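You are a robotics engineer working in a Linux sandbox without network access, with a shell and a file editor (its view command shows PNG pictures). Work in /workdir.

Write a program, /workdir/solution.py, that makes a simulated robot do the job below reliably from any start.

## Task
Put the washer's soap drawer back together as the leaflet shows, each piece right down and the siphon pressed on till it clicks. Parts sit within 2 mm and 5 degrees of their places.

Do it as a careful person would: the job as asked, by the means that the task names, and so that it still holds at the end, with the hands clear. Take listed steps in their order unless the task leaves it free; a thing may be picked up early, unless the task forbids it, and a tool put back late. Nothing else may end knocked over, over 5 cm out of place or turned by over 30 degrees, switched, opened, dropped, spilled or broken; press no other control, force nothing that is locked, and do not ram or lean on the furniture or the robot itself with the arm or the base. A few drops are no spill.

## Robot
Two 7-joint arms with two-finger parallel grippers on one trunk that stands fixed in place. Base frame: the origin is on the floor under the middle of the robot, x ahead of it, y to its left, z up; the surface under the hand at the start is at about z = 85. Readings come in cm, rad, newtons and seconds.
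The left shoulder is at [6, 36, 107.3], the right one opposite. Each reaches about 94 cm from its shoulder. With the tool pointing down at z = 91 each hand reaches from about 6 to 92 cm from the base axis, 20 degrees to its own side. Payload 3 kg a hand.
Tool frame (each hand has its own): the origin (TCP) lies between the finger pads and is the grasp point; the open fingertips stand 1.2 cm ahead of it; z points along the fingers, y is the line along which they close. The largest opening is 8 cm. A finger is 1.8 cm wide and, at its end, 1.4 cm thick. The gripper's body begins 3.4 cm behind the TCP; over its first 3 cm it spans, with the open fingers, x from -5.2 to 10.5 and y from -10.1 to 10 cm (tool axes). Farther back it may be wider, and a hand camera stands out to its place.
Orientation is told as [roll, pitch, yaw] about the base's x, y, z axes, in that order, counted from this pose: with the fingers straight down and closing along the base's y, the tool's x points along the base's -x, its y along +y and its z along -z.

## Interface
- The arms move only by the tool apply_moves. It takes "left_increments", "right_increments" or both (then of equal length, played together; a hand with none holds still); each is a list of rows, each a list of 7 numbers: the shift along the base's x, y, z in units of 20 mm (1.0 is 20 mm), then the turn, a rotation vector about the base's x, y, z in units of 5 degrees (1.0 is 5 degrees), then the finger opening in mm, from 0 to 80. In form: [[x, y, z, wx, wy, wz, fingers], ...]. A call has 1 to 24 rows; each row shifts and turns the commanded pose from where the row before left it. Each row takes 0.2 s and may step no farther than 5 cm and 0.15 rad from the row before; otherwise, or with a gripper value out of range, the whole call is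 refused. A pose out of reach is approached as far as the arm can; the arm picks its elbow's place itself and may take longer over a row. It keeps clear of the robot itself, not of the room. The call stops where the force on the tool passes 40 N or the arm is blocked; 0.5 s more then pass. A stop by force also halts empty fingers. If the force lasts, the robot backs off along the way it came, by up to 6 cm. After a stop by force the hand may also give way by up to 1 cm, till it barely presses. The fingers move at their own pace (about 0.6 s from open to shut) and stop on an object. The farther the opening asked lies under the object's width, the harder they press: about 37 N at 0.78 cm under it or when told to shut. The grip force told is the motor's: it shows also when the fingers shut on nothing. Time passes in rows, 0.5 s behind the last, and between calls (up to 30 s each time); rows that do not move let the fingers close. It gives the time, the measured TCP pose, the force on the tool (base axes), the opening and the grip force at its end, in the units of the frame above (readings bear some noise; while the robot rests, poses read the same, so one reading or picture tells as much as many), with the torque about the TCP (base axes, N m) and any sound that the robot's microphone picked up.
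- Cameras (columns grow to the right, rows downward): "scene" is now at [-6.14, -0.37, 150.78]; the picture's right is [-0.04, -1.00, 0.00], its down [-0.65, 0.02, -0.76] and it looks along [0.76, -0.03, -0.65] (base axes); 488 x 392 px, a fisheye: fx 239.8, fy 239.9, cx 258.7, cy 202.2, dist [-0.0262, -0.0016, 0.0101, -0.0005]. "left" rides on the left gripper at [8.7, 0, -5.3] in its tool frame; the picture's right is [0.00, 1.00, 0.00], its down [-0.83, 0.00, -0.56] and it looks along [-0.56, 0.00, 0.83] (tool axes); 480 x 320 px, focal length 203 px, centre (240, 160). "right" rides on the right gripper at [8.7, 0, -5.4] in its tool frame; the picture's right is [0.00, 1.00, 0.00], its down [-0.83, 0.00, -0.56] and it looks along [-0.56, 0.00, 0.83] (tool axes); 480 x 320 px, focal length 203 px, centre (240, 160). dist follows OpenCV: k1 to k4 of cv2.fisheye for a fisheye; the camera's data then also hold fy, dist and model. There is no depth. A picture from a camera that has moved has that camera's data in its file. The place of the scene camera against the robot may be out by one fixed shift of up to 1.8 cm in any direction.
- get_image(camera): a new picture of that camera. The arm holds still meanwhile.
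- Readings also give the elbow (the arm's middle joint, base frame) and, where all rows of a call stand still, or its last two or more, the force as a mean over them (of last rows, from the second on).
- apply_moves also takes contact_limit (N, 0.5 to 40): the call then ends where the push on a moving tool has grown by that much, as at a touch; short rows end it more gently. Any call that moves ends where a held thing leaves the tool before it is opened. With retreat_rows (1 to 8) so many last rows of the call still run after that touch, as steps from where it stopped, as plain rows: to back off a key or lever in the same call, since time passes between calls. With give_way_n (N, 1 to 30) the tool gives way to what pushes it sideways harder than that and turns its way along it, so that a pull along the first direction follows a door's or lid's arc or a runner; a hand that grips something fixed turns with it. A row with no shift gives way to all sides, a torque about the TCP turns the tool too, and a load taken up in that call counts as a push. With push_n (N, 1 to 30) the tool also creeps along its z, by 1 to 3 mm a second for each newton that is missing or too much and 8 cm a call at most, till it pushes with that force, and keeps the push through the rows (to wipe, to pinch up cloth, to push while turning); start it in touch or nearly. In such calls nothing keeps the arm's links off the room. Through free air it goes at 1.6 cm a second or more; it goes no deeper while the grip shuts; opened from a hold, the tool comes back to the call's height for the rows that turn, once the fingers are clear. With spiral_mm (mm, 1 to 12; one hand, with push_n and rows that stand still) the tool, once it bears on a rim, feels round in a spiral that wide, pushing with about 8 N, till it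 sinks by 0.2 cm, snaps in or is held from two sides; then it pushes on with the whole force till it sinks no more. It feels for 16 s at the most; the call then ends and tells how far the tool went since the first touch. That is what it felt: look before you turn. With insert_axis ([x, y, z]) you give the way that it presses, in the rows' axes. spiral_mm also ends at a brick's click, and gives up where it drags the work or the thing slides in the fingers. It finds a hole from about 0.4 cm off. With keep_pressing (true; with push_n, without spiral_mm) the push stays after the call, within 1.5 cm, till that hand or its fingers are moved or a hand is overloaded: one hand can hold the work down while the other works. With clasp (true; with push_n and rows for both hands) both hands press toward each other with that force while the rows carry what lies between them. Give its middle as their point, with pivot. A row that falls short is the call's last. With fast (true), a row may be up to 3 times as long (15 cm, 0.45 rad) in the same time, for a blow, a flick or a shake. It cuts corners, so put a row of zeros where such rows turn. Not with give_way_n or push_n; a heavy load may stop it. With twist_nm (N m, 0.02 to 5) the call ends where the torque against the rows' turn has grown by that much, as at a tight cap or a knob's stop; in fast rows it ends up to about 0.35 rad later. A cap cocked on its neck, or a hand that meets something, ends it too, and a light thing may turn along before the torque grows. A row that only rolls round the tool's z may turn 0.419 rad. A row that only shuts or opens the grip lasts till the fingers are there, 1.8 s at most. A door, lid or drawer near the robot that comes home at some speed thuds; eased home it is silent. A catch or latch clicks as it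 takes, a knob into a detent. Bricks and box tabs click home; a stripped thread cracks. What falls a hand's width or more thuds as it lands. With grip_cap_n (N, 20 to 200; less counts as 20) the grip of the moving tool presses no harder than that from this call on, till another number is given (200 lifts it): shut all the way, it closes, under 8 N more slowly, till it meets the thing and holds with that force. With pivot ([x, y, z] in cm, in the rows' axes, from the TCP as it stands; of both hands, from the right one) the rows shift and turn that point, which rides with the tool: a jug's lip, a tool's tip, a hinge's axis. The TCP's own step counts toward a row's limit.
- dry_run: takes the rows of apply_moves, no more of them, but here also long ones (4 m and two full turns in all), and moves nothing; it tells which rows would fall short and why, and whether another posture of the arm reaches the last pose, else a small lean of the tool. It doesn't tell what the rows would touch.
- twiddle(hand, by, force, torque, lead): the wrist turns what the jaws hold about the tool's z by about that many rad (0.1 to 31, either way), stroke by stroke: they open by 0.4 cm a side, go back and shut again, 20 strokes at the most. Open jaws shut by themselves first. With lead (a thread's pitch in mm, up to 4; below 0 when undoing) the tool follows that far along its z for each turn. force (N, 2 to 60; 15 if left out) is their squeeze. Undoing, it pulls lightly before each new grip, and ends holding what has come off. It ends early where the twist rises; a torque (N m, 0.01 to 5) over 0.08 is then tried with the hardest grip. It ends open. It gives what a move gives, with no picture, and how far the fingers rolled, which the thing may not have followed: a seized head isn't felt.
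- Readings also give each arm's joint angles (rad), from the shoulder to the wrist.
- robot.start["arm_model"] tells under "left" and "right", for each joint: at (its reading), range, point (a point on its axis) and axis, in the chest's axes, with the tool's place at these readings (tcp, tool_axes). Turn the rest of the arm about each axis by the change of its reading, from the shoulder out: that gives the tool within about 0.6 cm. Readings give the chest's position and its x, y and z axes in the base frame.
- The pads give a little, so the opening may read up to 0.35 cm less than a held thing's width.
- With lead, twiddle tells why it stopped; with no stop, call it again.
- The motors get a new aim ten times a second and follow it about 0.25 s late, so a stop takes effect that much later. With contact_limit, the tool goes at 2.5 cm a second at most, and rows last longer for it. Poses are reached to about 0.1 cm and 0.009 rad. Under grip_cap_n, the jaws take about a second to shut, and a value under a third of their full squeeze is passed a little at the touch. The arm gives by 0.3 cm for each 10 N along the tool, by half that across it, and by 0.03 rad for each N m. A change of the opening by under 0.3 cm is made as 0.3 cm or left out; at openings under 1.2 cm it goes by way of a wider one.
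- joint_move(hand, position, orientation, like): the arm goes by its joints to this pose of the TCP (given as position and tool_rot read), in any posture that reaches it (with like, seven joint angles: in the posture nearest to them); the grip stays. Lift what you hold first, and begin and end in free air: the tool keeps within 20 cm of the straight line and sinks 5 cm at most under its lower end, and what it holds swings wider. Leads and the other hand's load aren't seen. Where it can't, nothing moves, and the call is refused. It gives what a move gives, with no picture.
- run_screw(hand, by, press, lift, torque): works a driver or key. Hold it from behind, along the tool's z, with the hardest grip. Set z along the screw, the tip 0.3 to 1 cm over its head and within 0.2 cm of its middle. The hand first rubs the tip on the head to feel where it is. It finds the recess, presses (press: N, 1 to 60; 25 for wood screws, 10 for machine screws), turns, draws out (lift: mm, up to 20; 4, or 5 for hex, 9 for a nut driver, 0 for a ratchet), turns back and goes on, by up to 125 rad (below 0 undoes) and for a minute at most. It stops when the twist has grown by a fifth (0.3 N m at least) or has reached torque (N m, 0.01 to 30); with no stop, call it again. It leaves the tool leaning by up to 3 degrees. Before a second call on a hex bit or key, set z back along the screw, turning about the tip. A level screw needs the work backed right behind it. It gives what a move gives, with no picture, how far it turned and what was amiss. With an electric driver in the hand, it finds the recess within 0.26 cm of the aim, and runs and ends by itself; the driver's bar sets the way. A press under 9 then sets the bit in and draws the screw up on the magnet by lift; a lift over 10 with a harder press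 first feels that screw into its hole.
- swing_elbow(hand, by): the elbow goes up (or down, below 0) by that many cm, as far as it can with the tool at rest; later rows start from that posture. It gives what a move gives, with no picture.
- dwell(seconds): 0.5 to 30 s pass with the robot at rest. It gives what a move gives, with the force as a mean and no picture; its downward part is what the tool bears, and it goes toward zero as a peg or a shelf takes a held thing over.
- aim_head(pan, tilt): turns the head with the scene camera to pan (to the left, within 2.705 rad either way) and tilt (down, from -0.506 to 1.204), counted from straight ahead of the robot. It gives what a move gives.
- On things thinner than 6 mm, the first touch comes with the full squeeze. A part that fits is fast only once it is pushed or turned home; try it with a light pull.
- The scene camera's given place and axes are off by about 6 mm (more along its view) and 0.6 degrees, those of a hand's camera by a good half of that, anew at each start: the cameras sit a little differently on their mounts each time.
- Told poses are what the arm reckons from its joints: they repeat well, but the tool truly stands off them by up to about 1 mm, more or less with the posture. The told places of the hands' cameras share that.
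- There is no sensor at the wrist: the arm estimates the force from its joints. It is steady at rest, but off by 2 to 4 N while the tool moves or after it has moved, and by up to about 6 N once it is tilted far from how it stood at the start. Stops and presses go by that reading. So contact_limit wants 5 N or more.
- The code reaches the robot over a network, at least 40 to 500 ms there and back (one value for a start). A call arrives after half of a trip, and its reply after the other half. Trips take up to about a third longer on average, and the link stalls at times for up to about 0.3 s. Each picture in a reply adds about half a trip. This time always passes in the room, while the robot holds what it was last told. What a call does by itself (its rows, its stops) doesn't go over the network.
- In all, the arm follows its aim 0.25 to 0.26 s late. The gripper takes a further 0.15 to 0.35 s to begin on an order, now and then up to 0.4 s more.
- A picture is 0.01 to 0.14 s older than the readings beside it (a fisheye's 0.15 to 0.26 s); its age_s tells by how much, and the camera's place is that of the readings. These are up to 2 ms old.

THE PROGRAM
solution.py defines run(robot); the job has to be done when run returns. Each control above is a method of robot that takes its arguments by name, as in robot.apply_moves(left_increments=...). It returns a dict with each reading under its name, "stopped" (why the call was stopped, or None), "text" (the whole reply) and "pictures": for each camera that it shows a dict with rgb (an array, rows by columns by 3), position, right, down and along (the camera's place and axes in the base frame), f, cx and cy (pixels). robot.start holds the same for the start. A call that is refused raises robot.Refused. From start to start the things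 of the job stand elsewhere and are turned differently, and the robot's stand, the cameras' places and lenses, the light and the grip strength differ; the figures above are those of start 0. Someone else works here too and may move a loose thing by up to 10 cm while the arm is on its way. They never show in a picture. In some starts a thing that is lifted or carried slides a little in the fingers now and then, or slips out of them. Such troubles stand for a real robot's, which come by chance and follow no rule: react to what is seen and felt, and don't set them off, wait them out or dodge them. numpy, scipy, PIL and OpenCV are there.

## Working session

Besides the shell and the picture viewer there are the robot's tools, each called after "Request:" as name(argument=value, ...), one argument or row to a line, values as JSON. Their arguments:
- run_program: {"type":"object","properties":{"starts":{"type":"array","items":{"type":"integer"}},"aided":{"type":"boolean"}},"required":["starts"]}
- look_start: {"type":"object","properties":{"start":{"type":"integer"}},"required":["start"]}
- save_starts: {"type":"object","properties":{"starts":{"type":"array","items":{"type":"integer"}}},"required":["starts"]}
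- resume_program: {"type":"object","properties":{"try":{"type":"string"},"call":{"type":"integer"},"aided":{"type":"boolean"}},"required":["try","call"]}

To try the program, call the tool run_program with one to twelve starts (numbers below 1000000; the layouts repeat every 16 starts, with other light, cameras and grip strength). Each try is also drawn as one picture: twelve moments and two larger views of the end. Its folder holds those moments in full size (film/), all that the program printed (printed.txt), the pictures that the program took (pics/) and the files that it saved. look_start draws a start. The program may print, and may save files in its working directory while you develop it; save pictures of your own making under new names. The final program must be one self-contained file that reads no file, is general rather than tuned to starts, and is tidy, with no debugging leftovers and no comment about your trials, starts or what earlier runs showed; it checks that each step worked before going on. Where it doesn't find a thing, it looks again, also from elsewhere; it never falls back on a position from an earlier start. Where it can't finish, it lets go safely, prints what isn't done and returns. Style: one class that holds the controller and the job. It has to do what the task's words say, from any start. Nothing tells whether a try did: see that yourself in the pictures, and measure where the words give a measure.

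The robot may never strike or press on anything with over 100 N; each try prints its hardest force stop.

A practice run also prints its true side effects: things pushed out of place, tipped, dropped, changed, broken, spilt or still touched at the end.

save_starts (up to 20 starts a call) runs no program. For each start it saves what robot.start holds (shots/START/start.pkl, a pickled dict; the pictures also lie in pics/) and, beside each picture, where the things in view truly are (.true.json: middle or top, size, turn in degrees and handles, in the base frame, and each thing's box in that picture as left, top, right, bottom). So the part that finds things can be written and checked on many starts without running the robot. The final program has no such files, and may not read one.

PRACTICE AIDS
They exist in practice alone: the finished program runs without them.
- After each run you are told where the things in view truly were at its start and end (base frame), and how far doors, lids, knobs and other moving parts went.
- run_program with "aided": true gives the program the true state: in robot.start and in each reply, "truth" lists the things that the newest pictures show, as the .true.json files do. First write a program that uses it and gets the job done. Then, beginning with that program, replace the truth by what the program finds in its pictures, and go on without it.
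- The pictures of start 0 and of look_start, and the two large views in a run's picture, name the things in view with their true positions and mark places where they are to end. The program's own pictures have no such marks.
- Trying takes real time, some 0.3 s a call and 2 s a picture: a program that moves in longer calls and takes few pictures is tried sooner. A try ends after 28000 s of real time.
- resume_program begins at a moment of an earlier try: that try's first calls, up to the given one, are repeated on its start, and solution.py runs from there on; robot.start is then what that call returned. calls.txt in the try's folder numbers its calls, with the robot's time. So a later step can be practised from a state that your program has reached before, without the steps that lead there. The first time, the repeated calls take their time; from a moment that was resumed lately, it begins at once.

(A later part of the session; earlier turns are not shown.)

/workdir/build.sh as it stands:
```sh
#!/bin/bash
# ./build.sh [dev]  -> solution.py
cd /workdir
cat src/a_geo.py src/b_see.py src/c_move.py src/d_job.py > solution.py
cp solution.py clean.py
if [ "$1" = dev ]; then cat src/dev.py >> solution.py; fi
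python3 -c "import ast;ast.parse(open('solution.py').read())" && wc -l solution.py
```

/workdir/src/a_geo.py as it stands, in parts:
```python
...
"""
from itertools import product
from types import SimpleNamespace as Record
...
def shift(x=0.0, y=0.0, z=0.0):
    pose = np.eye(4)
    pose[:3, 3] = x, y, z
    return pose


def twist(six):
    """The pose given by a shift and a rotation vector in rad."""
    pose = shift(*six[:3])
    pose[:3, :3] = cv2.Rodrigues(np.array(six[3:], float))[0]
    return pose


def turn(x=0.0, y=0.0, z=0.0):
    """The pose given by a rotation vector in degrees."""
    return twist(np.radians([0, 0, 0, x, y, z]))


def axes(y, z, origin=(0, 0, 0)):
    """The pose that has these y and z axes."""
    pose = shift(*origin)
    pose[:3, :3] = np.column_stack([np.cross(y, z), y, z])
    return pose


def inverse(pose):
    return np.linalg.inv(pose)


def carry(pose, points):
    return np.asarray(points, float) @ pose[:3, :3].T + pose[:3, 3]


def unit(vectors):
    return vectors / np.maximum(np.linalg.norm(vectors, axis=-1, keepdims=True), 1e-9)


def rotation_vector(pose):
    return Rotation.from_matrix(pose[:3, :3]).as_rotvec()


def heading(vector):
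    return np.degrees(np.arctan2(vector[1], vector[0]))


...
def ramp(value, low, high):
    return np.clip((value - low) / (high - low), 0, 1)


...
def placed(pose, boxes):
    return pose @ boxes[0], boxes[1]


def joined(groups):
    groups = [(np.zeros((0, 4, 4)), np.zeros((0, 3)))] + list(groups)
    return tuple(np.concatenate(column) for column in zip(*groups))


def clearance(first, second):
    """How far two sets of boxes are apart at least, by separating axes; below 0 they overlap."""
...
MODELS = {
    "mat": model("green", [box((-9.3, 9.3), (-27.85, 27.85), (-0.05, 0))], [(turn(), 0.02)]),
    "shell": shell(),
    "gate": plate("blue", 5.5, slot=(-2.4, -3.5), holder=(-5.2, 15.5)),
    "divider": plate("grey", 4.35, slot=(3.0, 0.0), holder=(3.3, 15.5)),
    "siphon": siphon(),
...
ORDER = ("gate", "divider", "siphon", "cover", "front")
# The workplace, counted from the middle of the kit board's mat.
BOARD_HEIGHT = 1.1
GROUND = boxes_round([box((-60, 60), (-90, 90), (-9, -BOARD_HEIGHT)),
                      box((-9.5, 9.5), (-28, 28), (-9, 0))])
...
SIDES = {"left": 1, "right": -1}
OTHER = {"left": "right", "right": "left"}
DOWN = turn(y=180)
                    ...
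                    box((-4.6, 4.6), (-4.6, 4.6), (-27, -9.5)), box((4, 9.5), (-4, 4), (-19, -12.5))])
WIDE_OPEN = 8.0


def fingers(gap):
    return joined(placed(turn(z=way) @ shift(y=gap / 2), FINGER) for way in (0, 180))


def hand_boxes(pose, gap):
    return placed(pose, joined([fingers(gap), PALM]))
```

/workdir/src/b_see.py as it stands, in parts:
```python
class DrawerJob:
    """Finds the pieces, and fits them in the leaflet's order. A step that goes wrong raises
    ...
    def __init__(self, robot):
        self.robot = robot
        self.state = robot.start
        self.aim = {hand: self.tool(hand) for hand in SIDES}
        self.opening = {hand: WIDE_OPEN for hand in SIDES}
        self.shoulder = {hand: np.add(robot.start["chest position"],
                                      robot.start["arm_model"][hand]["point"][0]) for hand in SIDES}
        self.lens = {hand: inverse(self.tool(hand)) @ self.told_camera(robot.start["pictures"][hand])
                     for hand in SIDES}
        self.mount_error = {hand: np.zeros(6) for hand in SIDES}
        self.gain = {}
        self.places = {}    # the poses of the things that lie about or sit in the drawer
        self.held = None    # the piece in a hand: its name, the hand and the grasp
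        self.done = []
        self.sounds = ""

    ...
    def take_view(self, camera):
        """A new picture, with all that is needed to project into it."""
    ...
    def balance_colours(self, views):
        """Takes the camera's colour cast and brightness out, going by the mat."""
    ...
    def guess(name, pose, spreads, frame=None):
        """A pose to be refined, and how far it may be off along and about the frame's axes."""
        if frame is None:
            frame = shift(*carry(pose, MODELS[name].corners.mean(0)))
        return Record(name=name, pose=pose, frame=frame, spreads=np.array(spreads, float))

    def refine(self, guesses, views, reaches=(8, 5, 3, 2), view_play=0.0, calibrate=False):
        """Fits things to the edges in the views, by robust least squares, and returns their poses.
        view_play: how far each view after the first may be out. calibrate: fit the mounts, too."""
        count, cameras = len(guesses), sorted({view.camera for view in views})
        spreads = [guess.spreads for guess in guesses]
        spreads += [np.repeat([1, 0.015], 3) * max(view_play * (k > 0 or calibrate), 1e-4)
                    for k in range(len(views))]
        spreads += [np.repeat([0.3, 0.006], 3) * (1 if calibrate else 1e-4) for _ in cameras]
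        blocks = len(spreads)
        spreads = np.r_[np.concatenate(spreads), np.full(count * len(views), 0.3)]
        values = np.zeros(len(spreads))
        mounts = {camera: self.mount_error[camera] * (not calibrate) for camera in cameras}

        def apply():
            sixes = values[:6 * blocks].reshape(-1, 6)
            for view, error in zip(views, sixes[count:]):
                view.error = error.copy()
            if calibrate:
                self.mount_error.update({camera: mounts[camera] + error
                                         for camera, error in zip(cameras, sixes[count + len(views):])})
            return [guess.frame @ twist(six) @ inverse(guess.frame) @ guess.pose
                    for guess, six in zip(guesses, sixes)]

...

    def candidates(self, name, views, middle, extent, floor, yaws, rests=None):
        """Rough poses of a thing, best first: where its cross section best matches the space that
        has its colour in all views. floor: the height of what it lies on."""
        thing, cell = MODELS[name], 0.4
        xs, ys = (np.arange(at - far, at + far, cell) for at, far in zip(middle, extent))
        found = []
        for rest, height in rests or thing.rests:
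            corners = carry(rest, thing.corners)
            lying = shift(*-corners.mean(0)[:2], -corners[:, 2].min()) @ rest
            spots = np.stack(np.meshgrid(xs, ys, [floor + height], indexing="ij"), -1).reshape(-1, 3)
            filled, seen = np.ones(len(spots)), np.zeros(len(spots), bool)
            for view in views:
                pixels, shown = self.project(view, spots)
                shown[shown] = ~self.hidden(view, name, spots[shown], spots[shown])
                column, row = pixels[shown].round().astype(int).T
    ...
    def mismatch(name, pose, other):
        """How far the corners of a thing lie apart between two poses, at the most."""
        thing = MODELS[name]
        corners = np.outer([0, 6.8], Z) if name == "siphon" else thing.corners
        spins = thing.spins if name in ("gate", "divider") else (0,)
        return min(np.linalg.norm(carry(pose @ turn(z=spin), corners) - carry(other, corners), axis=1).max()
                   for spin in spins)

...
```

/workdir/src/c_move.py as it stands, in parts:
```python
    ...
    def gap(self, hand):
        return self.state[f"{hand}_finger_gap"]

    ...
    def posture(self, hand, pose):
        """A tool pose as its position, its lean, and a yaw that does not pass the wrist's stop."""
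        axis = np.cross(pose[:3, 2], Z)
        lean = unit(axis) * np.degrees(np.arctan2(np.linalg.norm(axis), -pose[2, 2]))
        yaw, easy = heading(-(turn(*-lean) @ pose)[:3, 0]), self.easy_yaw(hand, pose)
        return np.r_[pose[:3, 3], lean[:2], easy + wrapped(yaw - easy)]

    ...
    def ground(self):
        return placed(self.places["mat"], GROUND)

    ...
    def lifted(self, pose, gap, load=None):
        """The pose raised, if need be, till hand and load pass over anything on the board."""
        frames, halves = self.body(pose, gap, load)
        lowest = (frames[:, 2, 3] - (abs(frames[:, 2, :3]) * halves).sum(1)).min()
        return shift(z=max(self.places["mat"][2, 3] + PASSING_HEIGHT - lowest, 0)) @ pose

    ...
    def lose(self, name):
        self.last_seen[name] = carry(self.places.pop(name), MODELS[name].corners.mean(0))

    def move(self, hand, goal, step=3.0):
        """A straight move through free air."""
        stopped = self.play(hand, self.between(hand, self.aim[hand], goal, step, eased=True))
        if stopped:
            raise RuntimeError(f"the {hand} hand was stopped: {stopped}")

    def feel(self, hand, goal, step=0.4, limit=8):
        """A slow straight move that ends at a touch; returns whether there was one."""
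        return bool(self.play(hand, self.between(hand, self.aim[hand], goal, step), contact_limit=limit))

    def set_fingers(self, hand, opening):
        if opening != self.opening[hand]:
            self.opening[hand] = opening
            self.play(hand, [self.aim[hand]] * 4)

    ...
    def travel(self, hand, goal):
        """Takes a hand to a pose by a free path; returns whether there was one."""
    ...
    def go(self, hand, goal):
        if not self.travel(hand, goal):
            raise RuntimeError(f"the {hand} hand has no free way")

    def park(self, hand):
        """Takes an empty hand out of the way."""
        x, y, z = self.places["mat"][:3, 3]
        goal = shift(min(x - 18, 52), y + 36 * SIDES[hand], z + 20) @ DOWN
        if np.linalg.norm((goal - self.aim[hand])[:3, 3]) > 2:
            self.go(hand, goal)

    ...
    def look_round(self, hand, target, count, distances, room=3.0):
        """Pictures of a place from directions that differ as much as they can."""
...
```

View /workdir/v/a.png

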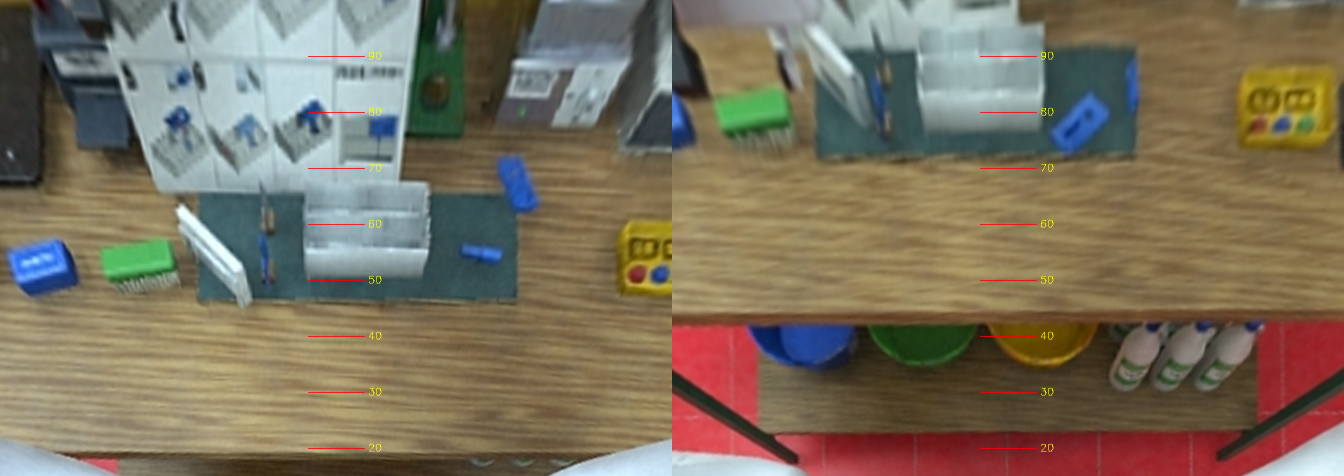

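```bash
cd /workdir && cat > src/d_job.py <<'EOF'
    # ------------------------------------------------------------------------ finding things

    def middle(self, name):
        return carry(self.places[name], MODELS[name].corners.mean(0))

    def note(self, name, pose):
        """Keeps a thing's pose. What sits in the drawer goes with it."""
        if name == "shell" and self.done:
            moved = pose @ inverse(self.places[name])
            self.places.update({piece: moved @ self.places[piece] for piece in self.done})
        if name == "siphon" and abs(pose[2, 2]) < 0.9:
            pose = pose @ turn(z=heading(-pose[2, :2]))
        self.places[name] = pose

    def find_board(self):
        """Finds the kit board's mat with the scene camera."""
        for pan, tilt in ((0, 0.72), (0.3, 0.6), (-0.3, 0.6), (0, 0.95)):
            self.state = self.robot.aim_head(pan=pan, tilt=tilt)
            self.state = self.robot.dwell(seconds=0.5)
            views = [self.take_view("scene")]
            rough = self.candidates("mat", views, (65, 0), (42, 60), [TABLE_HEIGHT + BOARD_HEIGHT],
                                    range(-24, 25, 4))
            pose, agreement = self.best_fit("mat", rough[:2], views, (2, 2, 0.01, 1e-4, 1e-4, 0.1))
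            if agreement > 0.2:
                self.places["mat"] = pose
                return
        raise RuntimeError("the kit board is not in sight")

    def find_shell(self, views):
        mat = self.places["mat"]
        yaws = heading(mat[:3, 0]) + np.arange(-40, 41, 5)
        rough = self.candidates("shell", views, mat[:2, 3], (24, 30), [mat[2, 3]], yaws)
        pose, agreement = self.best_fit("shell", rough[:3], views, (1.5, 1.5, 0.5, 0.003, 0.003, 0.1))
        if agreement < 0.15:
            raise RuntimeError("the drawer's shell is not in sight")
        self.note("shell", pose)

    def spot(self, name, views, middle, extent):
        """Seeks a piece in the views round a point; returns whether it was found."""
        top = self.places["mat"][2, 3]
        rough = self.candidates(name, views, middle[:2], extent, [top, top - BOARD_HEIGHT], range(0, 360, 15))[:5]
        for pose in rough[:2]:
            centre = shift(*carry(pose, MODELS[name].corners.mean(0)))
            rough.append(centre @ turn(z=180) @ inverse(centre) @ pose)
        pose, agreement = self.best_fit(name, rough, views, (0.7, 0.7, 0.4, 0.1, 0.1, 0.15))
        if agreement > FOUND:
            self.note(name, pose)
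        return agreement > FOUND

    def survey(self):
        """Finds all things, and learns how the cameras sit on the hands."""
        for hand, side in SIDES.items():
            x, y, z = self.aim[hand][:3, 3]
            self.move(hand, shift(min(x, 44), y, z) @ DOWN)
            self.move(hand, shift(40, 38 * side, max(z, 110)) @ DOWN)
        self.find_board()
        views = []
        for hand, side in SIDES.items():
            seen = self.look_round(hand, carry(self.places["mat"], (-1, 13 * side, 2)), 3, (29, 34), room=4.5)
            seen += self.look_round(hand, carry(self.places["mat"], (0, 0, 3)), 3, (23, 28), room=4.5)
            self.balance_colours(seen)
            views += seen
        self.places["mat"], = self.refine([self.guess("mat", self.places["mat"], (3, 3, 1, 0.001, 0.001, 0.05))],
                                          views, (24, 16, 10, 6))
        self.find_shell(views)
        self.calibrate(views)
        for name in ("gate", "divider"):
            pose, agreement = self.best_fit(name, [self.places["mat"] @ MODELS[name].holder], views,
                                            (0.3, 0.1, 0.05, 0.02, 0.005, 0.02), reaches=(4, 3, 2))
            if agreement > FOUND:
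                self.note(name, pose)
        for name in ("front", "cover", "siphon"):
            self.spot(name, views, self.places["mat"][:3, 3], (26, 44))
        self.calibrate(views)

    def calibrate(self, views):
        names = list(self.places)
        guesses = [self.guess(name, self.places[name], (0.5, 0.5, 0.5, 0.002, 0.002, 0.03)
                              if name in ("mat", "shell") else (0.3, 0.3, 0.2, 0.05, 0.05, 0.05)) for name in names]
        for name, pose in zip(names, self.refine(guesses, views, (7, 5, 3, 2), view_play=0.05, calibrate=True)):
            self.note(name, pose)

    def search(self, name):
        """Looks for a piece where it was last, and then all over the workplace."""
        mat = self.places["mat"]
        areas = [carry(mat, (x, y, 1)) for x, y in ((0, -22), (0, 22), (0, 0), (-20, -15), (-20, 15))]
        if name in self.last_seen:
            last = np.r_[self.last_seen[name][:2], mat[2, 3] + 1]
            areas = [last] + sorted(areas, key=lambda area: np.linalg.norm(area - last))
        for area in areas:
            hand = "left" if area[1] > mat[1, 3] else "right"
            if self.spot(name, self.look_round(hand, area, 4, (26, 32)), area, (20, 20)):
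                return
        raise RuntimeError(f"the {name} is not to be found")

    # ------------------------------------------------------------------------ planning

    def seats(self, name):
        return [self.places["shell"] @ MODELS[name].seat @ turn(z=spin) for spin in MODELS[name].spins]

    def stance(self, hand, name, pose, grasp, obstacles):
        """What it costs to have the hand on a piece that rests at pose, and the opening to use."""
        tool = pose @ grasp.pose
        strain = self.strain(hand, tool) if tool[2, 2] < -0.6 else np.inf
        if strain < np.inf:
            load = Record(name=name, grasp=grasp)
            strain = max(strain, self.strain(hand, self.lifted(tool, grasp.width, load)))
        best = np.inf, None
        for play, price in ((0.8, 0), (0.45, 1)) if strain < np.inf else ():
            opening = min(grasp.width + 2 * play, WIDE_OPEN)
            hands = joined(hand_boxes(tool @ shift(z=-back), opening) for back in (0, 2, HOVER))
            if clearance(hand_boxes(tool, opening), self.ground()) > (-0.3 if grasp.on_ground else 0.02):
                room = clearance(hands, obstacles)
                if room > 0.12:
                    best = min(best, (strain + price + 2 * ramp(room, 1.0, 0.1), opening))
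            if best[0] < strain + 1:
                break
        return best

    def seating(self, hand, name, grasp):
        """The cheapest way to bring a piece home with this grasp: the cost, the seat and the opening."""
        best = np.inf, None, None
        if grasp.final:
            obstacles = self.obstacles([name])
            seats = sorted(self.seats(name), key=lambda seat: self.strain(hand, seat @ grasp.pose))
            for seat in seats[:6]:
                cost, opening = self.stance(hand, name, seat, grasp, obstacles)
                if cost < best[0]:
                    best = cost, seat, opening
        return best

    def meeting(self, name, grasps):
        """Where the hands best hold a piece together with these grasps: the cost and its pose."""
        left, right = grasps["left"].pose, grasps["right"].pose
        across = left[:3, 2] - right[:3, 2]
        if np.linalg.norm(across) < 0.5 or clearance(*(hand_boxes(grasp.pose, min(grasp.width + 1.6, WIDE_OPEN))
                                                       for grasp in grasps.values())) < 0.4:
            return np.inf, None
        down = left[:3, 2] + right[:3, 2]
        down = unit(down) if np.linalg.norm(down) > 0.1 else left[:3, 0]
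        own = axes(-unit(across), unit(np.cross(across, np.cross(-down, across))), (left + right)[:3, 3] / 2)
        x, y, z = self.places["mat"][:3, 3]
        best, others = (np.inf, None), joined([self.obstacles([name]), self.ground()])
        for yaw, roll in product((0, -25, 25), (0, -40, 40, -90, 90, 180)):
            pose = shift(x - 20, np.clip(0, y - 10, y + 10), z + 12) @ turn(z=yaw) @ turn(y=roll) @ inverse(own)
            cost = abs(yaw) / 50 + sum(self.strain(hand, pose @ grasps[hand].pose) for hand in SIDES)
            if cost < best[0] and all(clearance(hand_boxes(pose @ grasp.pose, WIDE_OPEN), others) > 2
                                      for grasp in grasps.values()):
                best = cost, pose
        return best

    def endings(self, name):
        """For each hand, the grasps that bring a piece home, each with its cost, cheapest first."""
        endings = {hand: [(grasp.cost + self.seating(hand, name, grasp)[0], grasp) for grasp in MODELS[name].grasps]
                   for hand in SIDES}
        return {hand: sorted((entry for entry in entries if entry[0] < np.inf), key=lambda entry: entry[0])
                for hand, entries in endings.items()}

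    def handing(self, hand, name, grasp, endings):
        """The cheapest way home by way of the other hand: the cost, its grasp and where they meet."""
        best = np.inf, None, None
        for ending, second in endings[OTHER[hand]]:
            if ending + HANDOVER_COST < best[0] and (OTHER[hand], id(second)) not in self.failed:
                cost, pose = self.meeting(name, {hand: grasp, OTHER[hand]: second})
                if ending + cost + HANDOVER_COST < best[0]:
                    best = ending + cost + HANDOVER_COST, second, pose
        return best

    def takings(self, name, pose, without=()):
        """The ways to take a piece up from a pose, cheapest first."""
        obstacles, ways = self.obstacles([name, *without]), []
        for hand, grasp in product(SIDES, MODELS[name].grasps):
            cost, opening = self.stance(hand, name, pose, grasp, obstacles)
            if cost < np.inf:
                cost += grasp.cost + 3 * self.failed.count((hand, id(grasp)))
                ways.append(Record(cost=cost, name=name, hand=hand, grasp=grasp, opening=opening))
        return sorted(ways, key=lambda way: way.cost)

    def route(self, name, pose, endings, without=()):
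        """The way to take a piece up from which it is best brought home, or None."""
        best = np.inf, None
        for way in self.takings(name, pose, without):
            if way.cost < best[0]:
                onward = min([cost - grasp.cost for cost, grasp in endings[way.hand] if grasp is way.grasp],
                             default=np.inf)
                if min(onward, best[0] - way.cost) > HANDOVER_COST + 2:
                    onward = min(onward, self.handing(way.hand, name, way.grasp, endings)[0])
                if way.cost + onward < best[0]:
                    best = way.cost + onward, way
        return best[1]

    def resting_places(self, name, pose):
        """Poses in which a piece, as it is now turned, can be laid on the free table."""
        thing, mat = MODELS[name], self.places["mat"]
        rest = max((rest for rest, _ in thing.rests), key=lambda rest: rest[2, :3] @ pose[2, :3])
        level = np.eye(4)
        level[:3, :3] = Rotation.align_vectors([Z], [pose[:3, :3] @ rest[2, :3]])[0].as_matrix() @ pose[:3, :3]
        corners = carry(level, thing.corners)
        level = shift(*-corners.mean(0)[:2], -corners[:, 2].min()) @ level
        side = 1 if name == "front" else -1
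        for y, yaw in product((20, 8, -8, -20), sorted(range(-180, 180, 30), key=abs)):
            place = mat @ shift(-20, y * side, -BOARD_HEIGHT) @ turn(z=yaw) @ level
            if clearance(placed(place, thing.boxes), self.obstacles([name])) > 5:
                yield place

    # ------------------------------------------------------------------------ handling

    def grasp_as_made(self, grasp, tool, pose):
        """A grasp as it comes out: the jaws centre the piece, but leave it as it lay between them."""
        off = inverse(pose @ grasp.pose) @ tool
        lean = rotation_vector(off)[1]
        return Record(**{**vars(grasp), "pose": grasp.pose @ twist((off[0, 3], 0, off[2, 3], 0, lean, 0))})

    def shut_on(self, hand, name, grasp):
        """Shuts the fingers, and checks by their gap that they have the piece as intended."""
        tool = self.tool(hand)
        self.set_fingers(hand, 0.0)
        self.play(hand, [self.aim[hand]] * 2)
        if not -min(0.45, 0.6 * grasp.width) < self.gap(hand) - grasp.width < 0.3:
            return None
        return Record(name=name, hand=hand, grasp=self.grasp_as_made(grasp, tool, self.places[name]))

    def pick(self, way):
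        name, hand, grasp = way.name, way.hand, way.grasp
        self.failed.append((hand, id(grasp)))
        self.park(OTHER[hand])
        self.set_fingers(hand, max(way.opening, 4.0))
        self.go(hand, self.places[name] @ grasp.pose @ shift(z=-HOVER))
        view = self.take_view(hand)
        pose, agreement = self.best_fit(name, [self.places[name]], [view], (0.2, 0.2, 0.04, 0.01, 0.01, 0.03),
                                        reaches=(6, 4, 3, 2))
        if agreement < FOUND:
            self.failed.pop()
            self.lose(name)
            raise RuntimeError(f"the {name} is not where it was")
        self.places[name] = pose
        goal = pose @ grasp.pose
        self.set_fingers(hand, way.opening)
        self.move(hand, goal @ shift(z=-3.0))
        self.feel(hand, goal @ shift(z=0.3 * grasp.on_ground))
        if np.linalg.norm((self.tool(hand) - goal)[:3, 3]) < 0.5:
            self.held = self.shut_on(hand, name, grasp)
        if not self.held:
            self.set_fingers(hand, way.opening)
            self.move(hand, self.aim[hand] @ shift(z=-HOVER))
            self.lose(name)
            raise RuntimeError(f"the fingers missed the {name}")
        self.move(hand, self.lifted(self.aim[hand], self.gap(hand), self.held), step=1.5)
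        self.failed.pop()

    def let_go(self, opening):
        """Opens the fingers round the piece and draws the hand off straight up."""
        hand, self.held = self.held.hand, None
        self.set_fingers(hand, opening)
        self.move(hand, shift(z=3.5) @ self.aim[hand], step=1.0)

    def lay_aside(self, endings=None):
        """Lays the held piece on the table; given its endings, so that it can be taken home from there."""
        name, hand, grasp = self.held.name, self.held.hand, self.held.grasp
        self.park(OTHER[hand])
        obstacles = self.obstacles([name])
        for place in self.resting_places(name, self.places[name]):
            cost, opening = self.stance(hand, name, shift(z=0.3) @ place, grasp, obstacles)
            if (cost < np.inf and (endings is None or self.route(name, place, endings))
                    and self.travel(hand, shift(z=2.0) @ place @ grasp.pose)):
                self.feel(hand, shift(z=-0.6) @ place @ grasp.pose, step=0.25, limit=6)
                self.let_go(opening)
                self.last_seen[name] = self.middle(name)
                return
        raise RuntimeError(f"there is no place to lay the {name} down")

    def measure_hold(self, views, with_shell):
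        """Finds how the piece sits between the fingers, and where the shell is, in the same views."""
        name, tool = self.held.name, self.tool(self.held.hand)
        loose = (0.5, 0.08, 0.5, 0.008, 0.12, 0.008)
        expected = tool @ inverse(self.held.grasp.pose)
        pose, agreement = self.best_fit(name, [expected], views, loose, tool)
        if agreement < SURE:
            slid = [tool @ shift(x, 0, z) @ turn(y=lean) @ inverse(self.held.grasp.pose)
                    for x, z, lean in product((-0.6, 0.6), (0, 0.9), (-30, -12, 0, 12, 30))]
            pose, agreement = self.best_fit(name, [pose] + slid, views, loose, tool)
        if agreement < FOUND:
            raise RuntimeError(f"the {name} is not to be made out between the fingers")
        self.places[name] = pose
        if with_shell:
            guesses = [self.guess(name, pose, loose, tool),
                       self.guess("shell", self.places["shell"], (0.3, 0.3, 0.04, 0.002, 0.002, 0.03))]
            pose, shell = self.refine(guesses, views, (7, 4, 3, 2), view_play=0.08)
            if self.agreement("shell", shell, views) < FOUND:
                self.find_shell(views)
            else:
                self.note("shell", shell)
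        self.places[name] = pose
        self.held.grasp = Record(**{**vars(self.held.grasp), "pose": inverse(pose) @ tool})

    def watch(self, name, hand):
        """A picture of a piece at this hand, taken by the other hand from the side."""
        closing = self.tool(hand)[:3, 1]
        points = carry(self.places[name], MODELS[name].points[::5])
        self.set_fingers(OTHER[hand], WIDE_OPEN)
        return self.look(OTHER[hand], points, (19, 23, 28, 34),
                         lambda direction, distance: 20 * (0.4 + abs(direction @ closing)) / distance, room=2.5)

    def hand_over(self, second, meeting):
        name, giver = self.held.name, self.held.hand
        taker = OTHER[giver]
        opening = min(second.width + 1.8, WIDE_OPEN)
        self.failed.append((taker, id(second)))
        self.park(taker)
        self.go(giver, meeting @ self.held.grasp.pose)
        self.set_fingers(taker, max(opening, 4.0))
        self.go(taker, self.places[name] @ second.pose @ shift(z=-HOVER))
        self.measure_hold([self.take_view(taker), self.take_view(giver)], with_shell=False)
        goal = self.places[name] @ second.pose
        if clearance(hand_boxes(goal, opening), hand_boxes(self.tool(giver), self.gap(giver))) < 0.2:
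            self.failed.pop()
            raise RuntimeError(f"the {name} has slid, and the hands would meet")
        self.set_fingers(taker, opening)
        self.move(taker, goal @ shift(z=-3.0))
        taken = None if self.feel(taker, goal) else self.shut_on(taker, name, second)
        leaver, width = (giver, self.held.grasp.width) if taken else (taker, second.width)
        self.held = taken or self.held
        self.set_fingers(leaver, min(width + 1.6, WIDE_OPEN))
        self.move(leaver, self.aim[leaver] @ shift(z=-HOVER), step=1.5)
        if not taken:
            raise RuntimeError(f"the {taker} hand missed the {name}")
        self.failed.pop()
        self.park(giver)

    def insert(self, seat, opening):
        """Lines the held piece up over its seat by both cameras, and lowers it till it is home."""
        name, hand, thing = self.held.name, self.held.hand, MODELS[self.held.name]
        seat = inverse(self.places["shell"]) @ seat

        def over_seat(height):
            return self.places["shell"] @ shift(z=height) @ seat @ self.held.grasp.pose

        self.park(OTHER[hand])
        self.go(hand, over_seat(thing.entry + 2.0))
        for look in range(4):
            side = self.take_view(OTHER[hand]) if look else self.watch(name, hand)
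            self.measure_hold([self.take_view(hand), side], with_shell=True)
            change = inverse(self.tool(hand)) @ over_seat(thing.entry + (0.8 if look else 2.0))
            self.move(hand, over_seat(thing.entry + 0.8), step=1.0)
            if np.linalg.norm(change[:3, 3]) < 0.3 and np.linalg.norm(rotation_vector(change)) < 0.04:
                break
        self.sounds = ""
        if not self.feel(hand, over_seat(0.6), step=0.3):
            self.feel(hand, over_seat(-0.6), step=0.15, limit=10)
        if name == "siphon":
            self.feel(hand, over_seat(-1.2), step=0.1, limit=30)
        if (self.tool(hand) - over_seat(0))[2, 3] > 0.4:
            self.move(hand, over_seat(thing.entry + 2.0), step=1.0)
            raise RuntimeError(f"the {name} has caught on its way down")
        self.let_go(opening)
        pose, agreement = self.best_fit(name, [self.places["shell"] @ seat],
                                        [self.take_view(camera) for camera in SIDES],
                                        (0.1, 0.1, 0.3, 0.02, 0.02, 0.02), reaches=(6, 4, 3, 2))
        self.places[name] = pose

    # ------------------------------------------------------------------------ the job

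    def is_home(self, name):
        return min(self.mismatch(name, self.places[name], seat) for seat in self.seats(name)) < 0.45

    def advance(self, name):
        """Does the next step on a piece's way home."""
        if self.held and self.held.name != name:
            return self.lay_aside()
        if self.held:
            hand, grasp = self.held.hand, self.held.grasp
            cost, seat, opening = self.seating(hand, name, grasp)
            if cost < np.inf:
                return self.insert(seat, opening)
            endings = self.endings(name)
            cost, second, meeting = self.handing(hand, name, grasp, endings)
            return self.hand_over(second, meeting) if cost < np.inf else self.lay_aside(endings)
        for piece in ORDER:
            if piece not in self.places:
                return self.search(piece)
        if self.is_home(name):
            return self.done.append(name)
        endings = self.endings(name)
        way = self.route(name, self.places[name], endings)
        if not way:
            blocking = [piece for piece in ORDER[ORDER.index(name) + 1:]
                        if self.route(name, self.places[name], endings, without=[piece])]
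            ways = [way for piece in blocking + [name] for way in self.takings(piece, self.places[piece])]
            if not ways:
                self.lose(name)
                raise RuntimeError(f"there is no way to take the {name}")
            way = ways[0]
        return self.pick(way)

    def fit(self, name):
        for _ in range(STEPS_PER_PIECE):
            try:
                self.advance(name)
            except (RuntimeError, self.robot.Refused) as trouble:
                print(f"{name}: {trouble}")
            if name in self.done:
                return
        raise RuntimeError(f"the {name} could not be fitted")

    def run(self):
        try:
            self.survey()
            for name in ORDER:
                self.fit(name)
        except (RuntimeError, self.robot.Refused) as trouble:
            print(f"Giving up: {trouble}.")
        for hand in SIDES:
            self.park(hand)
        missing = [name for name in ORDER if name not in self.done]
        print(f"Not done: {', '.join(missing)}." if missing else "The drawer is back together.")


def run(robot):
    DrawerJob(robot).run()
EOF
python3 - <<'EOF'
import re
p='/workdir/src/a_geo.py'; s=open(p).read()
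s=s.replace("from itertools import product","from itertools import islice, product")
s=s.replace("BOARD_HEIGHT = 1.1\n","TABLE_HEIGHT = 85.0\nBOARD_HEIGHT = 1.1\nPASSING_HEIGHT = 8.5\n")
s=s.replace("WIDE_OPEN = 8.0\n","""WIDE_OPEN = 8.0
HOVER = 6.5             # how far short of a grasp the hand stops to look

FOUND, SURE = 0.35, 0.6   # shares of a thing's outline that the pictures have to bear out
HANDOVER_COST = 4.0
STEPS_PER_PIECE = 24
""")
open(p,'w').write(s)
p='/workdir/src/b_see.py'; s=open(p).read()
s=s.replace("""        self.done = []
""","""        self.last_seen = {}
        self.failed = []    # the grasps that have gone wrong
        self.done = []
""")
s=s.replace("def candidates(self, name, views, middle, extent, floor, yaws, rests=None):","def candidates(self, name, views, middle, extent, floors, yaws):")
s=s.replace("floor: the height of what it lies on.","floors: the heights of what it may lie on.")
s=s.replace("for rest, height in rests or thing.rests:","for (rest, height), floor in product(thing.rests, floors):")
open(p,'w').write(s)
EOF
cat > src/dev.py <<'EOF'


# ======== DEV ONLY ========
import pickle, time, traceback
NAMES = {"liquid gate": "gate", "drawer divider": "divider", "softener siphon": "siphon", "softener cover": "cover",
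         "drawer front": "front", "soap drawer shell": "shell", "drawer kit board": "mat"}
CENTRE = {"gate": (0, 0, 3.3), "divider": (0, 0, 3.3), "siphon": (0, 0, 3.4), "cover": (0, 0, 1.25),
          "front": (0, -0.35, 3.5), "shell": (0, 0, 2.5), "mat": (0, 0, 0.15)}
np.set_printoptions(precision=2, suppress=True, linewidth=200)


class Recorder:
    def __init__(self, robot):
        self.r, self.start, self.Refused = robot, robot.start, robot.Refused
        self.log, self.truth, self.n = [("start", {}, robot.start)], {}, 0

    def __getattr__(self, name):
        def call(**k):
            o = getattr(self.r, name)(**k)
            self.n += 1
            self.log.append((name, k, o))
            for t in o.get("truth") or []:
                if t["name"] in NAMES:
                    self.truth[NAMES[t["name"]]] = dict(t, n=self.n)
            if name == "dry_run" and "short" in o["text"]:
                print("   dry:", o["text"][:160].replace("\n", " "))
            if name == "apply_moves":
                extra = [l for l in o["text"].split("\n") if l.split(":")[0].split("_")[0] not in
                         ("time", "left", "right", "chest position", "chest axes", "head pan, tilt") and "allow a turn" not in l and l.strip()]
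                h = "left" if "left_increments" in k else "right"
                if extra or "contact_limit" in k:
                    print(f"   #{self.n} {h} {o[h + '_position']} F{o[h + '_force']} gap {o[h + '_finger_gap']}", " | ".join(extra)[:170])
            return o
        return call


class Dev(DrawerJob):
    def versus(self, name, pose=None):
        pose = self.places.get(name) if pose is None else pose
        if pose is None:
            return f"{name}: unknown"
        c, t = carry(pose, CENTRE[name]), self.robot.truth.get(name)
        s = f"{name} {c} yaw {heading(-pose[:3, 1]):.1f} tilt {np.degrees(np.arccos(np.clip(pose[2, 2], -1, 1))):.1f}"
        if t:
            s += f" | err {c - t['centre']} yaw {t['yaw']} tilt {t['tilt']} age {self.robot.n - t['n']}"
        return s

    def best_fit(self, name, poses, views, *a, **k):
        pose, agreement = super().best_fit(name, poses, views, *a, **k)
        print(f"   #{self.robot.n} fit {len(poses)}x{len(views)} {agreement:.2f}", self.versus(name, pose) if pose is not None else name)
        return pose, agreement

    def calibrate(self, views):
        super().calibrate(views)
        print("  mounts", {h: np.r_[e[:3], np.degrees(e[3:])] for h, e in self.mount_error.items()}, self.gain)
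        for name in self.places:
            print("    ", self.versus(name), f"{self.agreement(name, self.places[name], views):.2f}")

    def measure_hold(self, views, with_shell):
        before = self.held.grasp.pose
        super().measure_hold(views, with_shell)
        d = inverse(self.held.grasp.pose) @ before
        print("   hold change", d[:3, 3], np.degrees(rotation_vector(d)), "|", self.versus(self.held.name))
        if with_shell:
            print("        ", self.versus("shell"), f"{self.agreement('shell', self.places['shell'], views):.2f}")

    def pick(self, way):
        print(f"#{self.robot.n} t={self.state['time']:.0f} PICK {way.name} {way.hand} cost {way.cost:.1f} open {way.opening:.1f} w {way.grasp.width}",
              self.posture(way.hand, self.places[way.name] @ way.grasp.pose), "in piece", way.grasp.pose[:3, 3], way.grasp.pose[:3, 2])
        super().pick(way)

    def hand_over(self, second, meeting):
        print(f"#{self.robot.n} t={self.state['time']:.0f} HANDOVER", self.posture(self.held.hand, meeting @ self.held.grasp.pose),
              self.posture(OTHER[self.held.hand], meeting @ second.pose))
        super().hand_over(second, meeting)

    def insert(self, seat, opening):
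        print(f"#{self.robot.n} t={self.state['time']:.0f} INSERT {self.held.name} {self.held.hand}", self.posture(self.held.hand, seat @ self.held.grasp.pose), opening)
        super().insert(seat, opening)

    def lay_aside(self, *a, **k):
        print(f"#{self.robot.n} t={self.state['time']:.0f} ASIDE {self.held.name}")
        super().lay_aside(*a, **k)

    def search(self, name):
        print(f"#{self.robot.n} t={self.state['time']:.0f} SEARCH {name}")
        super().search(name)


def run(robot):
    rec = Recorder(robot)
    t0 = time.process_time()
    try:
        Dev(rec).run()
    except Exception:
        traceback.print_exc()
        print(traceback.format_exc())
    print("cpu", round(time.process_time() - t0), "calls", rec.n, "pictures", sum(l[0] == "get_image" for l in rec.log))
    if not getattr(robot, "replay", False):
        pickle.dump(rec.log, open("log.pkl", "wb"))
EOF
./build.sh dev
cat > t_board.py <<'EOF'
import pickle,sys,time,numpy as np,json
import clean as S
class R:
    Refused=ValueError
    def __init__(s,n): s.start=pickle.load(open(f'shots/{n}/start.pkl','rb'))
    def aim_head(s,**k): return s.start
    def dwell(s,**k): return s.start
    def get_image(s,camera): return s.start
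for n in range(16):
    j=S.DrawerJob(R(n)); t=time.time()
    bf=j.best_fit
    def f(*a,**k):
        r=bf(*a,**k); print(' agree %.2f'%r[1],end=''); return r
    j.best_fit=f
    try: j.find_board()
    except RuntimeError as e: print(n,e); continue
    tr=[t_ for c in('scene','left','right') for t_ in json.load(open(f'shots/{n}/pics/000_{c}.true.json'))['things'] if t_['name']=='soap drawer shell'][0]
    print(n,(j.places['mat'][:3,3]-np.array(tr['centre'])-[0,1.2,-2.5]).round(2),round(S.heading(j.places['mat'][:3,0]),1),round(time.time()-t,1))
EOF
python3 t_board.py
```

```text
1374 solution.pyTraceback (most recent call last):
  File "/workdir/t_board.py", line 15, in <module>
    try: j.find_board()
         ~~~~~~~~~~~~^^
  File "/workdir/clean.py", line 878, in find_board
    pose, agreement = self.best_fit("mat", rough[:2], views, (2, 2, 0.01, 1e-4, 1e-4, 0.1))
                      ~~~~~~~~~~~~~^^^^^^^^^^^^^^^^^^^^^^^^^^^^^^^^^^^^^^^^^^^^^^^^^^^^^^^^
  File "/workdir/t_board.py", line 13, in f
    r=bf(*a,**k); print(' agree %.2f'%r[1],end=''); return r
  File "/workdir/clean.py", line 622, in best_fit
    pose, = self.refine([self.guess(name, pose, spreads, frame)], views, reaches)
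            ~~~~~~~~~~~^^^^^^^^^^^^^^^^^^^^^^^^^^^^^^^^^^^^^^^^^^^^^^^^^^^^^^^^^^
  File "/workdir/clean.py", line 526, in refine
    mounts = {camera: self.mount_error[camera] * (not calibrate) for camera in cameras}
                      ~~~~~~~~~~~~~~~~^^^^^^^^
KeyError: 'scene'
```

```bash
cd /workdir && python3 - <<'EOF'
p='/workdir/src/b_see.py'; s=open(p).read()
s=s.replace("""        mounts = {camera: self.mount_error[camera] * (not calibrate) for camera in cameras}
""","")
s=s.replace("""                self.mount_error.update({camera: mounts[camera] + error
                                         for camera, error in zip(cameras, sixes[count + len(views):])})
""","""                self.mount_error.update(zip(cameras, sixes[count + len(views):].copy()))
""")
s=s.replace("""        values = np.zeros(len(spreads))
""","""        values = np.zeros(len(spreads))
        if calibrate:
            values[6 * (count + len(views)):6 * blocks] = np.concatenate([self.mount_error[c] for c in cameras])
""")
open(p,'w').write(s)
EOF
./build.sh dev; wc -l src/*; python3 t_board.py
```

```text
1374 solution.py
  335 src/a_geo.py
  290 src/b_see.py
  230 src/c_move.py
  419 src/d_job.py
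  100 src/dev.py
 1374 total
 agree 0.670 [-0.41  0.15  0.05] -0.1 0.2
 agree 0.481 [0.09 0.05 0.05] 0.5 0.2
 agree 0.552 [0.35 2.07 0.05] -1.1 0.2
 agree 0.553 [ 0.54 -2.2   0.05] -0.7 0.2
 agree 0.504 [-0.65 -0.78  0.05] 0.4 0.2
 agree 0.535 [1.14 1.32 0.05] 0.8 0.2
 agree 0.576 [ 1.23 -1.22  0.05] -0.4 0.2
 agree 0.627 [0.99 0.26 0.05] 0.2 0.2
 agree 0.468 [3.08 0.14 0.05] -0.2 0.2
 agree 0.529 [2.53 0.75 0.05] -0.0 0.2
 agree 0.4910 [-1.66  1.42  0.05] 0.1 0.2
 agree 0.5811 [0.19 1.61 0.05] -0.8 0.2
 agree 0.4812 [3.38 0.08 0.05] -0.2 0.2
 agree 0.5013 [ 1.77 -0.01  0.05] 1.4 0.2
 agree 0.5814 [0.02 0.13 0.05] 0.4 0.2
 agree 0.5115 [-1.18 -1.83  0.05] -0.2 0.2
```

Request:
run_program(
  starts=[0],
  aided=true,
)

```text
start 0: the program ran to its end; ended at 281 s after 166 calls; force stops 0; side effects: none; picture: runs/008_start0/film.png
truly, at the start (base frame, cm): liquid gate middle [50.3, 11.5, 89.4], turned -90.0 degrees; drawer divider middle [58.8, 11.5, 89.4], turned -90.0 degrees; softener cover middle [66.2, -31.9, 86.8], turned 20.0 degrees; drawer front middle [49.9, 19.7, 89.6], turned 135.0 degrees; softener siphon middle [53.3, -25.0, 87.0], turned 168.0 degrees; button press lever middle [79.3, -20.1, 114.2], turned to -0.0 degrees (shut 0.0, open 45.0); leaflet middle [71.7, 10.0, 99.7], turned -90.0 degrees; laundry brush middle [51.0, 33.0, 87.1], turned -80.0 degrees; press ram middle [80.0, -17.0, 99.8], slid to -0.0 (shut 0.0, open 5.2); soap drawer shell middle [55.5, -5.2, 88.6], turned -90.0 degrees; drawer kit board middle [55.5, -4.0, 86.2], turned -90.0 degrees; laundry soap bar middle [51.0, 50.0, 86.7], turned -75.0 degrees; ultrasonic timer middle [75.7, -41.5, 89.6], turned to 0.0 degrees (shut 0.0, open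 270.0); laundry scale tare button middle [68.7, 54.6, 88.1], slid to -0.0 (shut 0.0, open 0.2)
truly, at the end (base frame, cm): liquid gate middle [53.0, -8.6, 89.8], turned -90.0 degrees; drawer divider middle [58.3, -5.2, 89.8], turned -90.0 degrees; softener cover middle [66.2, -31.9, 86.8], turned 21.0 degrees; drawer front middle [49.9, 19.7, 89.6], turned 135.0 degrees; softener siphon middle [58.4, -12.4, 90.1], turned -133.0 degrees; laundry brush middle [51.0, 33.0, 87.1], turned -80.0 degrees; button blank middle [51.0, -53.0, 85.9], turned -90.0 degrees; button blank middle [51.0, -57.0, 85.9], turned -90.0 degrees; laundry soap bar middle [51.0, 50.0, 86.7], turned -75.0 degrees; belt buckle middle [55.5, -54.0, 85.7], turned -90.0 degrees; button tray middle [53.0, -57.0, 86.2], turned -90.0 degrees; button blank middle [51.0, -61.0, 85.9], turned -90.0 degrees; belt buckle middle [55.5, -60.0, 85.7], turned -90.0 degrees; ink pad middle [51.5, -73.0, 85.8], turned -90.0 degrees; leaflet middle [71.7, 10.0, 99.7], turned -90.0 degrees; plastic jug middle [53.0, 65.9, 91.3], turned 90.0 degrees
truly, parts that move: button press lever turns from 0 (shut) to 45 (open) degrees: -0 at the start, -0 to -0 on the way, -0 at the end; press ram slides from 0 (shut) to 52 (open) mm: -0 at the start, -0 to -0 on the way, -0 at the end; ultrasonic timer turns from 0 (shut) to 270 (open) degrees: 0 at the start, 0 to 0 on the way, 0 at the end; laundry scale tare button slides from 0 (shut) to 2 (open) mm: -0 at the start, -0 to -0 on the way, -0 at the end; sealer arm turns from -28 (shut) to 0 (open) degrees: -28 at the start, -28 to -28 on the way, -28 at the end
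 -0.34 -0.94]
cover: the right hand has no free way
#163 t=270 PICK cover right cost 34.2 open 2.4 w 0.8 [ 64.31 -32.99  88.04  18.01 -12.39 197.63] in piece [0.   2.27 2.49] [ 0.   -0.34 -0.94]
cover: the right hand has no free way
#163 t=270 PICK cover right cost 37.2 open 2.4 w 0.8 [ 64.31 -32.99  88.04  18.01 -12.39 197.63] in piece [0.   2.27 2.49] [ 0.   -0.34 -0.94]
cover: the right hand has no free way
#163 t=270 PICK cover right cost 40.2 open 2.4 w 0.8 [ 64.31 -32.99  88.04  18.01 -12.39 197.63] in piece [0.   2.27 2.49] [ 0.   -0.34 -0.94]
cover: the right hand has no free way
#163 t=270 PICK cover right cost 43.2 open 2.4 w 0.8 [ 64.31 -32.99  88.04  18.01 -12.39 197.63] in piece [0.   2.27 2.49] [ 0.   -0.34 -0.94]
cover: the right hand has no free way
#163 t=270 PICK cover right cost 46.2 open 2.4 w 0.8 [ 64.31 -32.99  88.04  18.01 -12.39 197.63] in piece [0.   2.27 2.49] [ 0.   -0.34 -0.94]
cover: the right hand has no free way
#163 t=270 PICK cover right cost 49.2 open 2.4 w 0.8 [ 64.31 -32.99  88.04  18.01 -12.39 197.63] in piece [0.   2.27 2.49] [ 0.   -0.34 -0.94]
cover: the right hand has no free way
#163 t=270 PICK cover right cost 52.2 open 2.4 w 0.8 [ 64.31 -32.99  88.04  18.01 -12.39 197.63] in piece [0.   2.27 2.49] [ 0.   -0.34 -0.94]
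cover: the right hand has no free way
#163 t=270 PICK cover right cost 55.2 open 2.4 w 0.8 [ 64.31 -32.99  88.04  18.01 -12.39 197.63] in piece [0.   2.27 2.49] [ 0.   -0.34 -0.94]
cover: the right hand has no free way
#163 t=270 PICK cover right cost 58.2 open 2.4 w 0.8 [ 64.31 -32.99  88.04  18.01 -12.39 197.63] in piece [0.   2.27 2.49] [ 0.   -0.34 -0.94]
cover: the right hand has no free way
#163 t=270 PICK cover right cost 61.2 open 2.4 w 0.8 [ 64.31 -32.99  88.04  18.01 -12.39 197.63] in piece [0.   2.27 2.49] [ 0.   -0.34 -0.94]
cover: the right hand has no free way
#163 t=270 PICK cover right cost 64.2 open 2.4 w 0.8 [ 64.31 -32.99  88.04  18.01 -12.39 197.63] in piece [0.   2.27 2.49] [ 0.   -0.34 -0.94]
cover: the right hand has no free way
#163 t=270 PICK cover right cost 67.2 open 2.4 w 0.8 [ 64.31 -32.99  88.04  18.01 -12.39 197.63] in piece [0.   2.27 2.49] [ 0.   -0.34 -0.94]
cover: the right hand has no free way
#163 t=270 PICK cover right cost 70.2 open 2.4 w 0.8 [ 64.31 -32.99  88.04  18.01 -12.39 197.63] in piece [0.   2.27 2.49] [ 0.   -0.34 -0.94]
cover: the right hand has no free way
Giving up: the cover could not be fitted.
Not done: cover, front.
cpu 23 calls 166 pictures 28
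```

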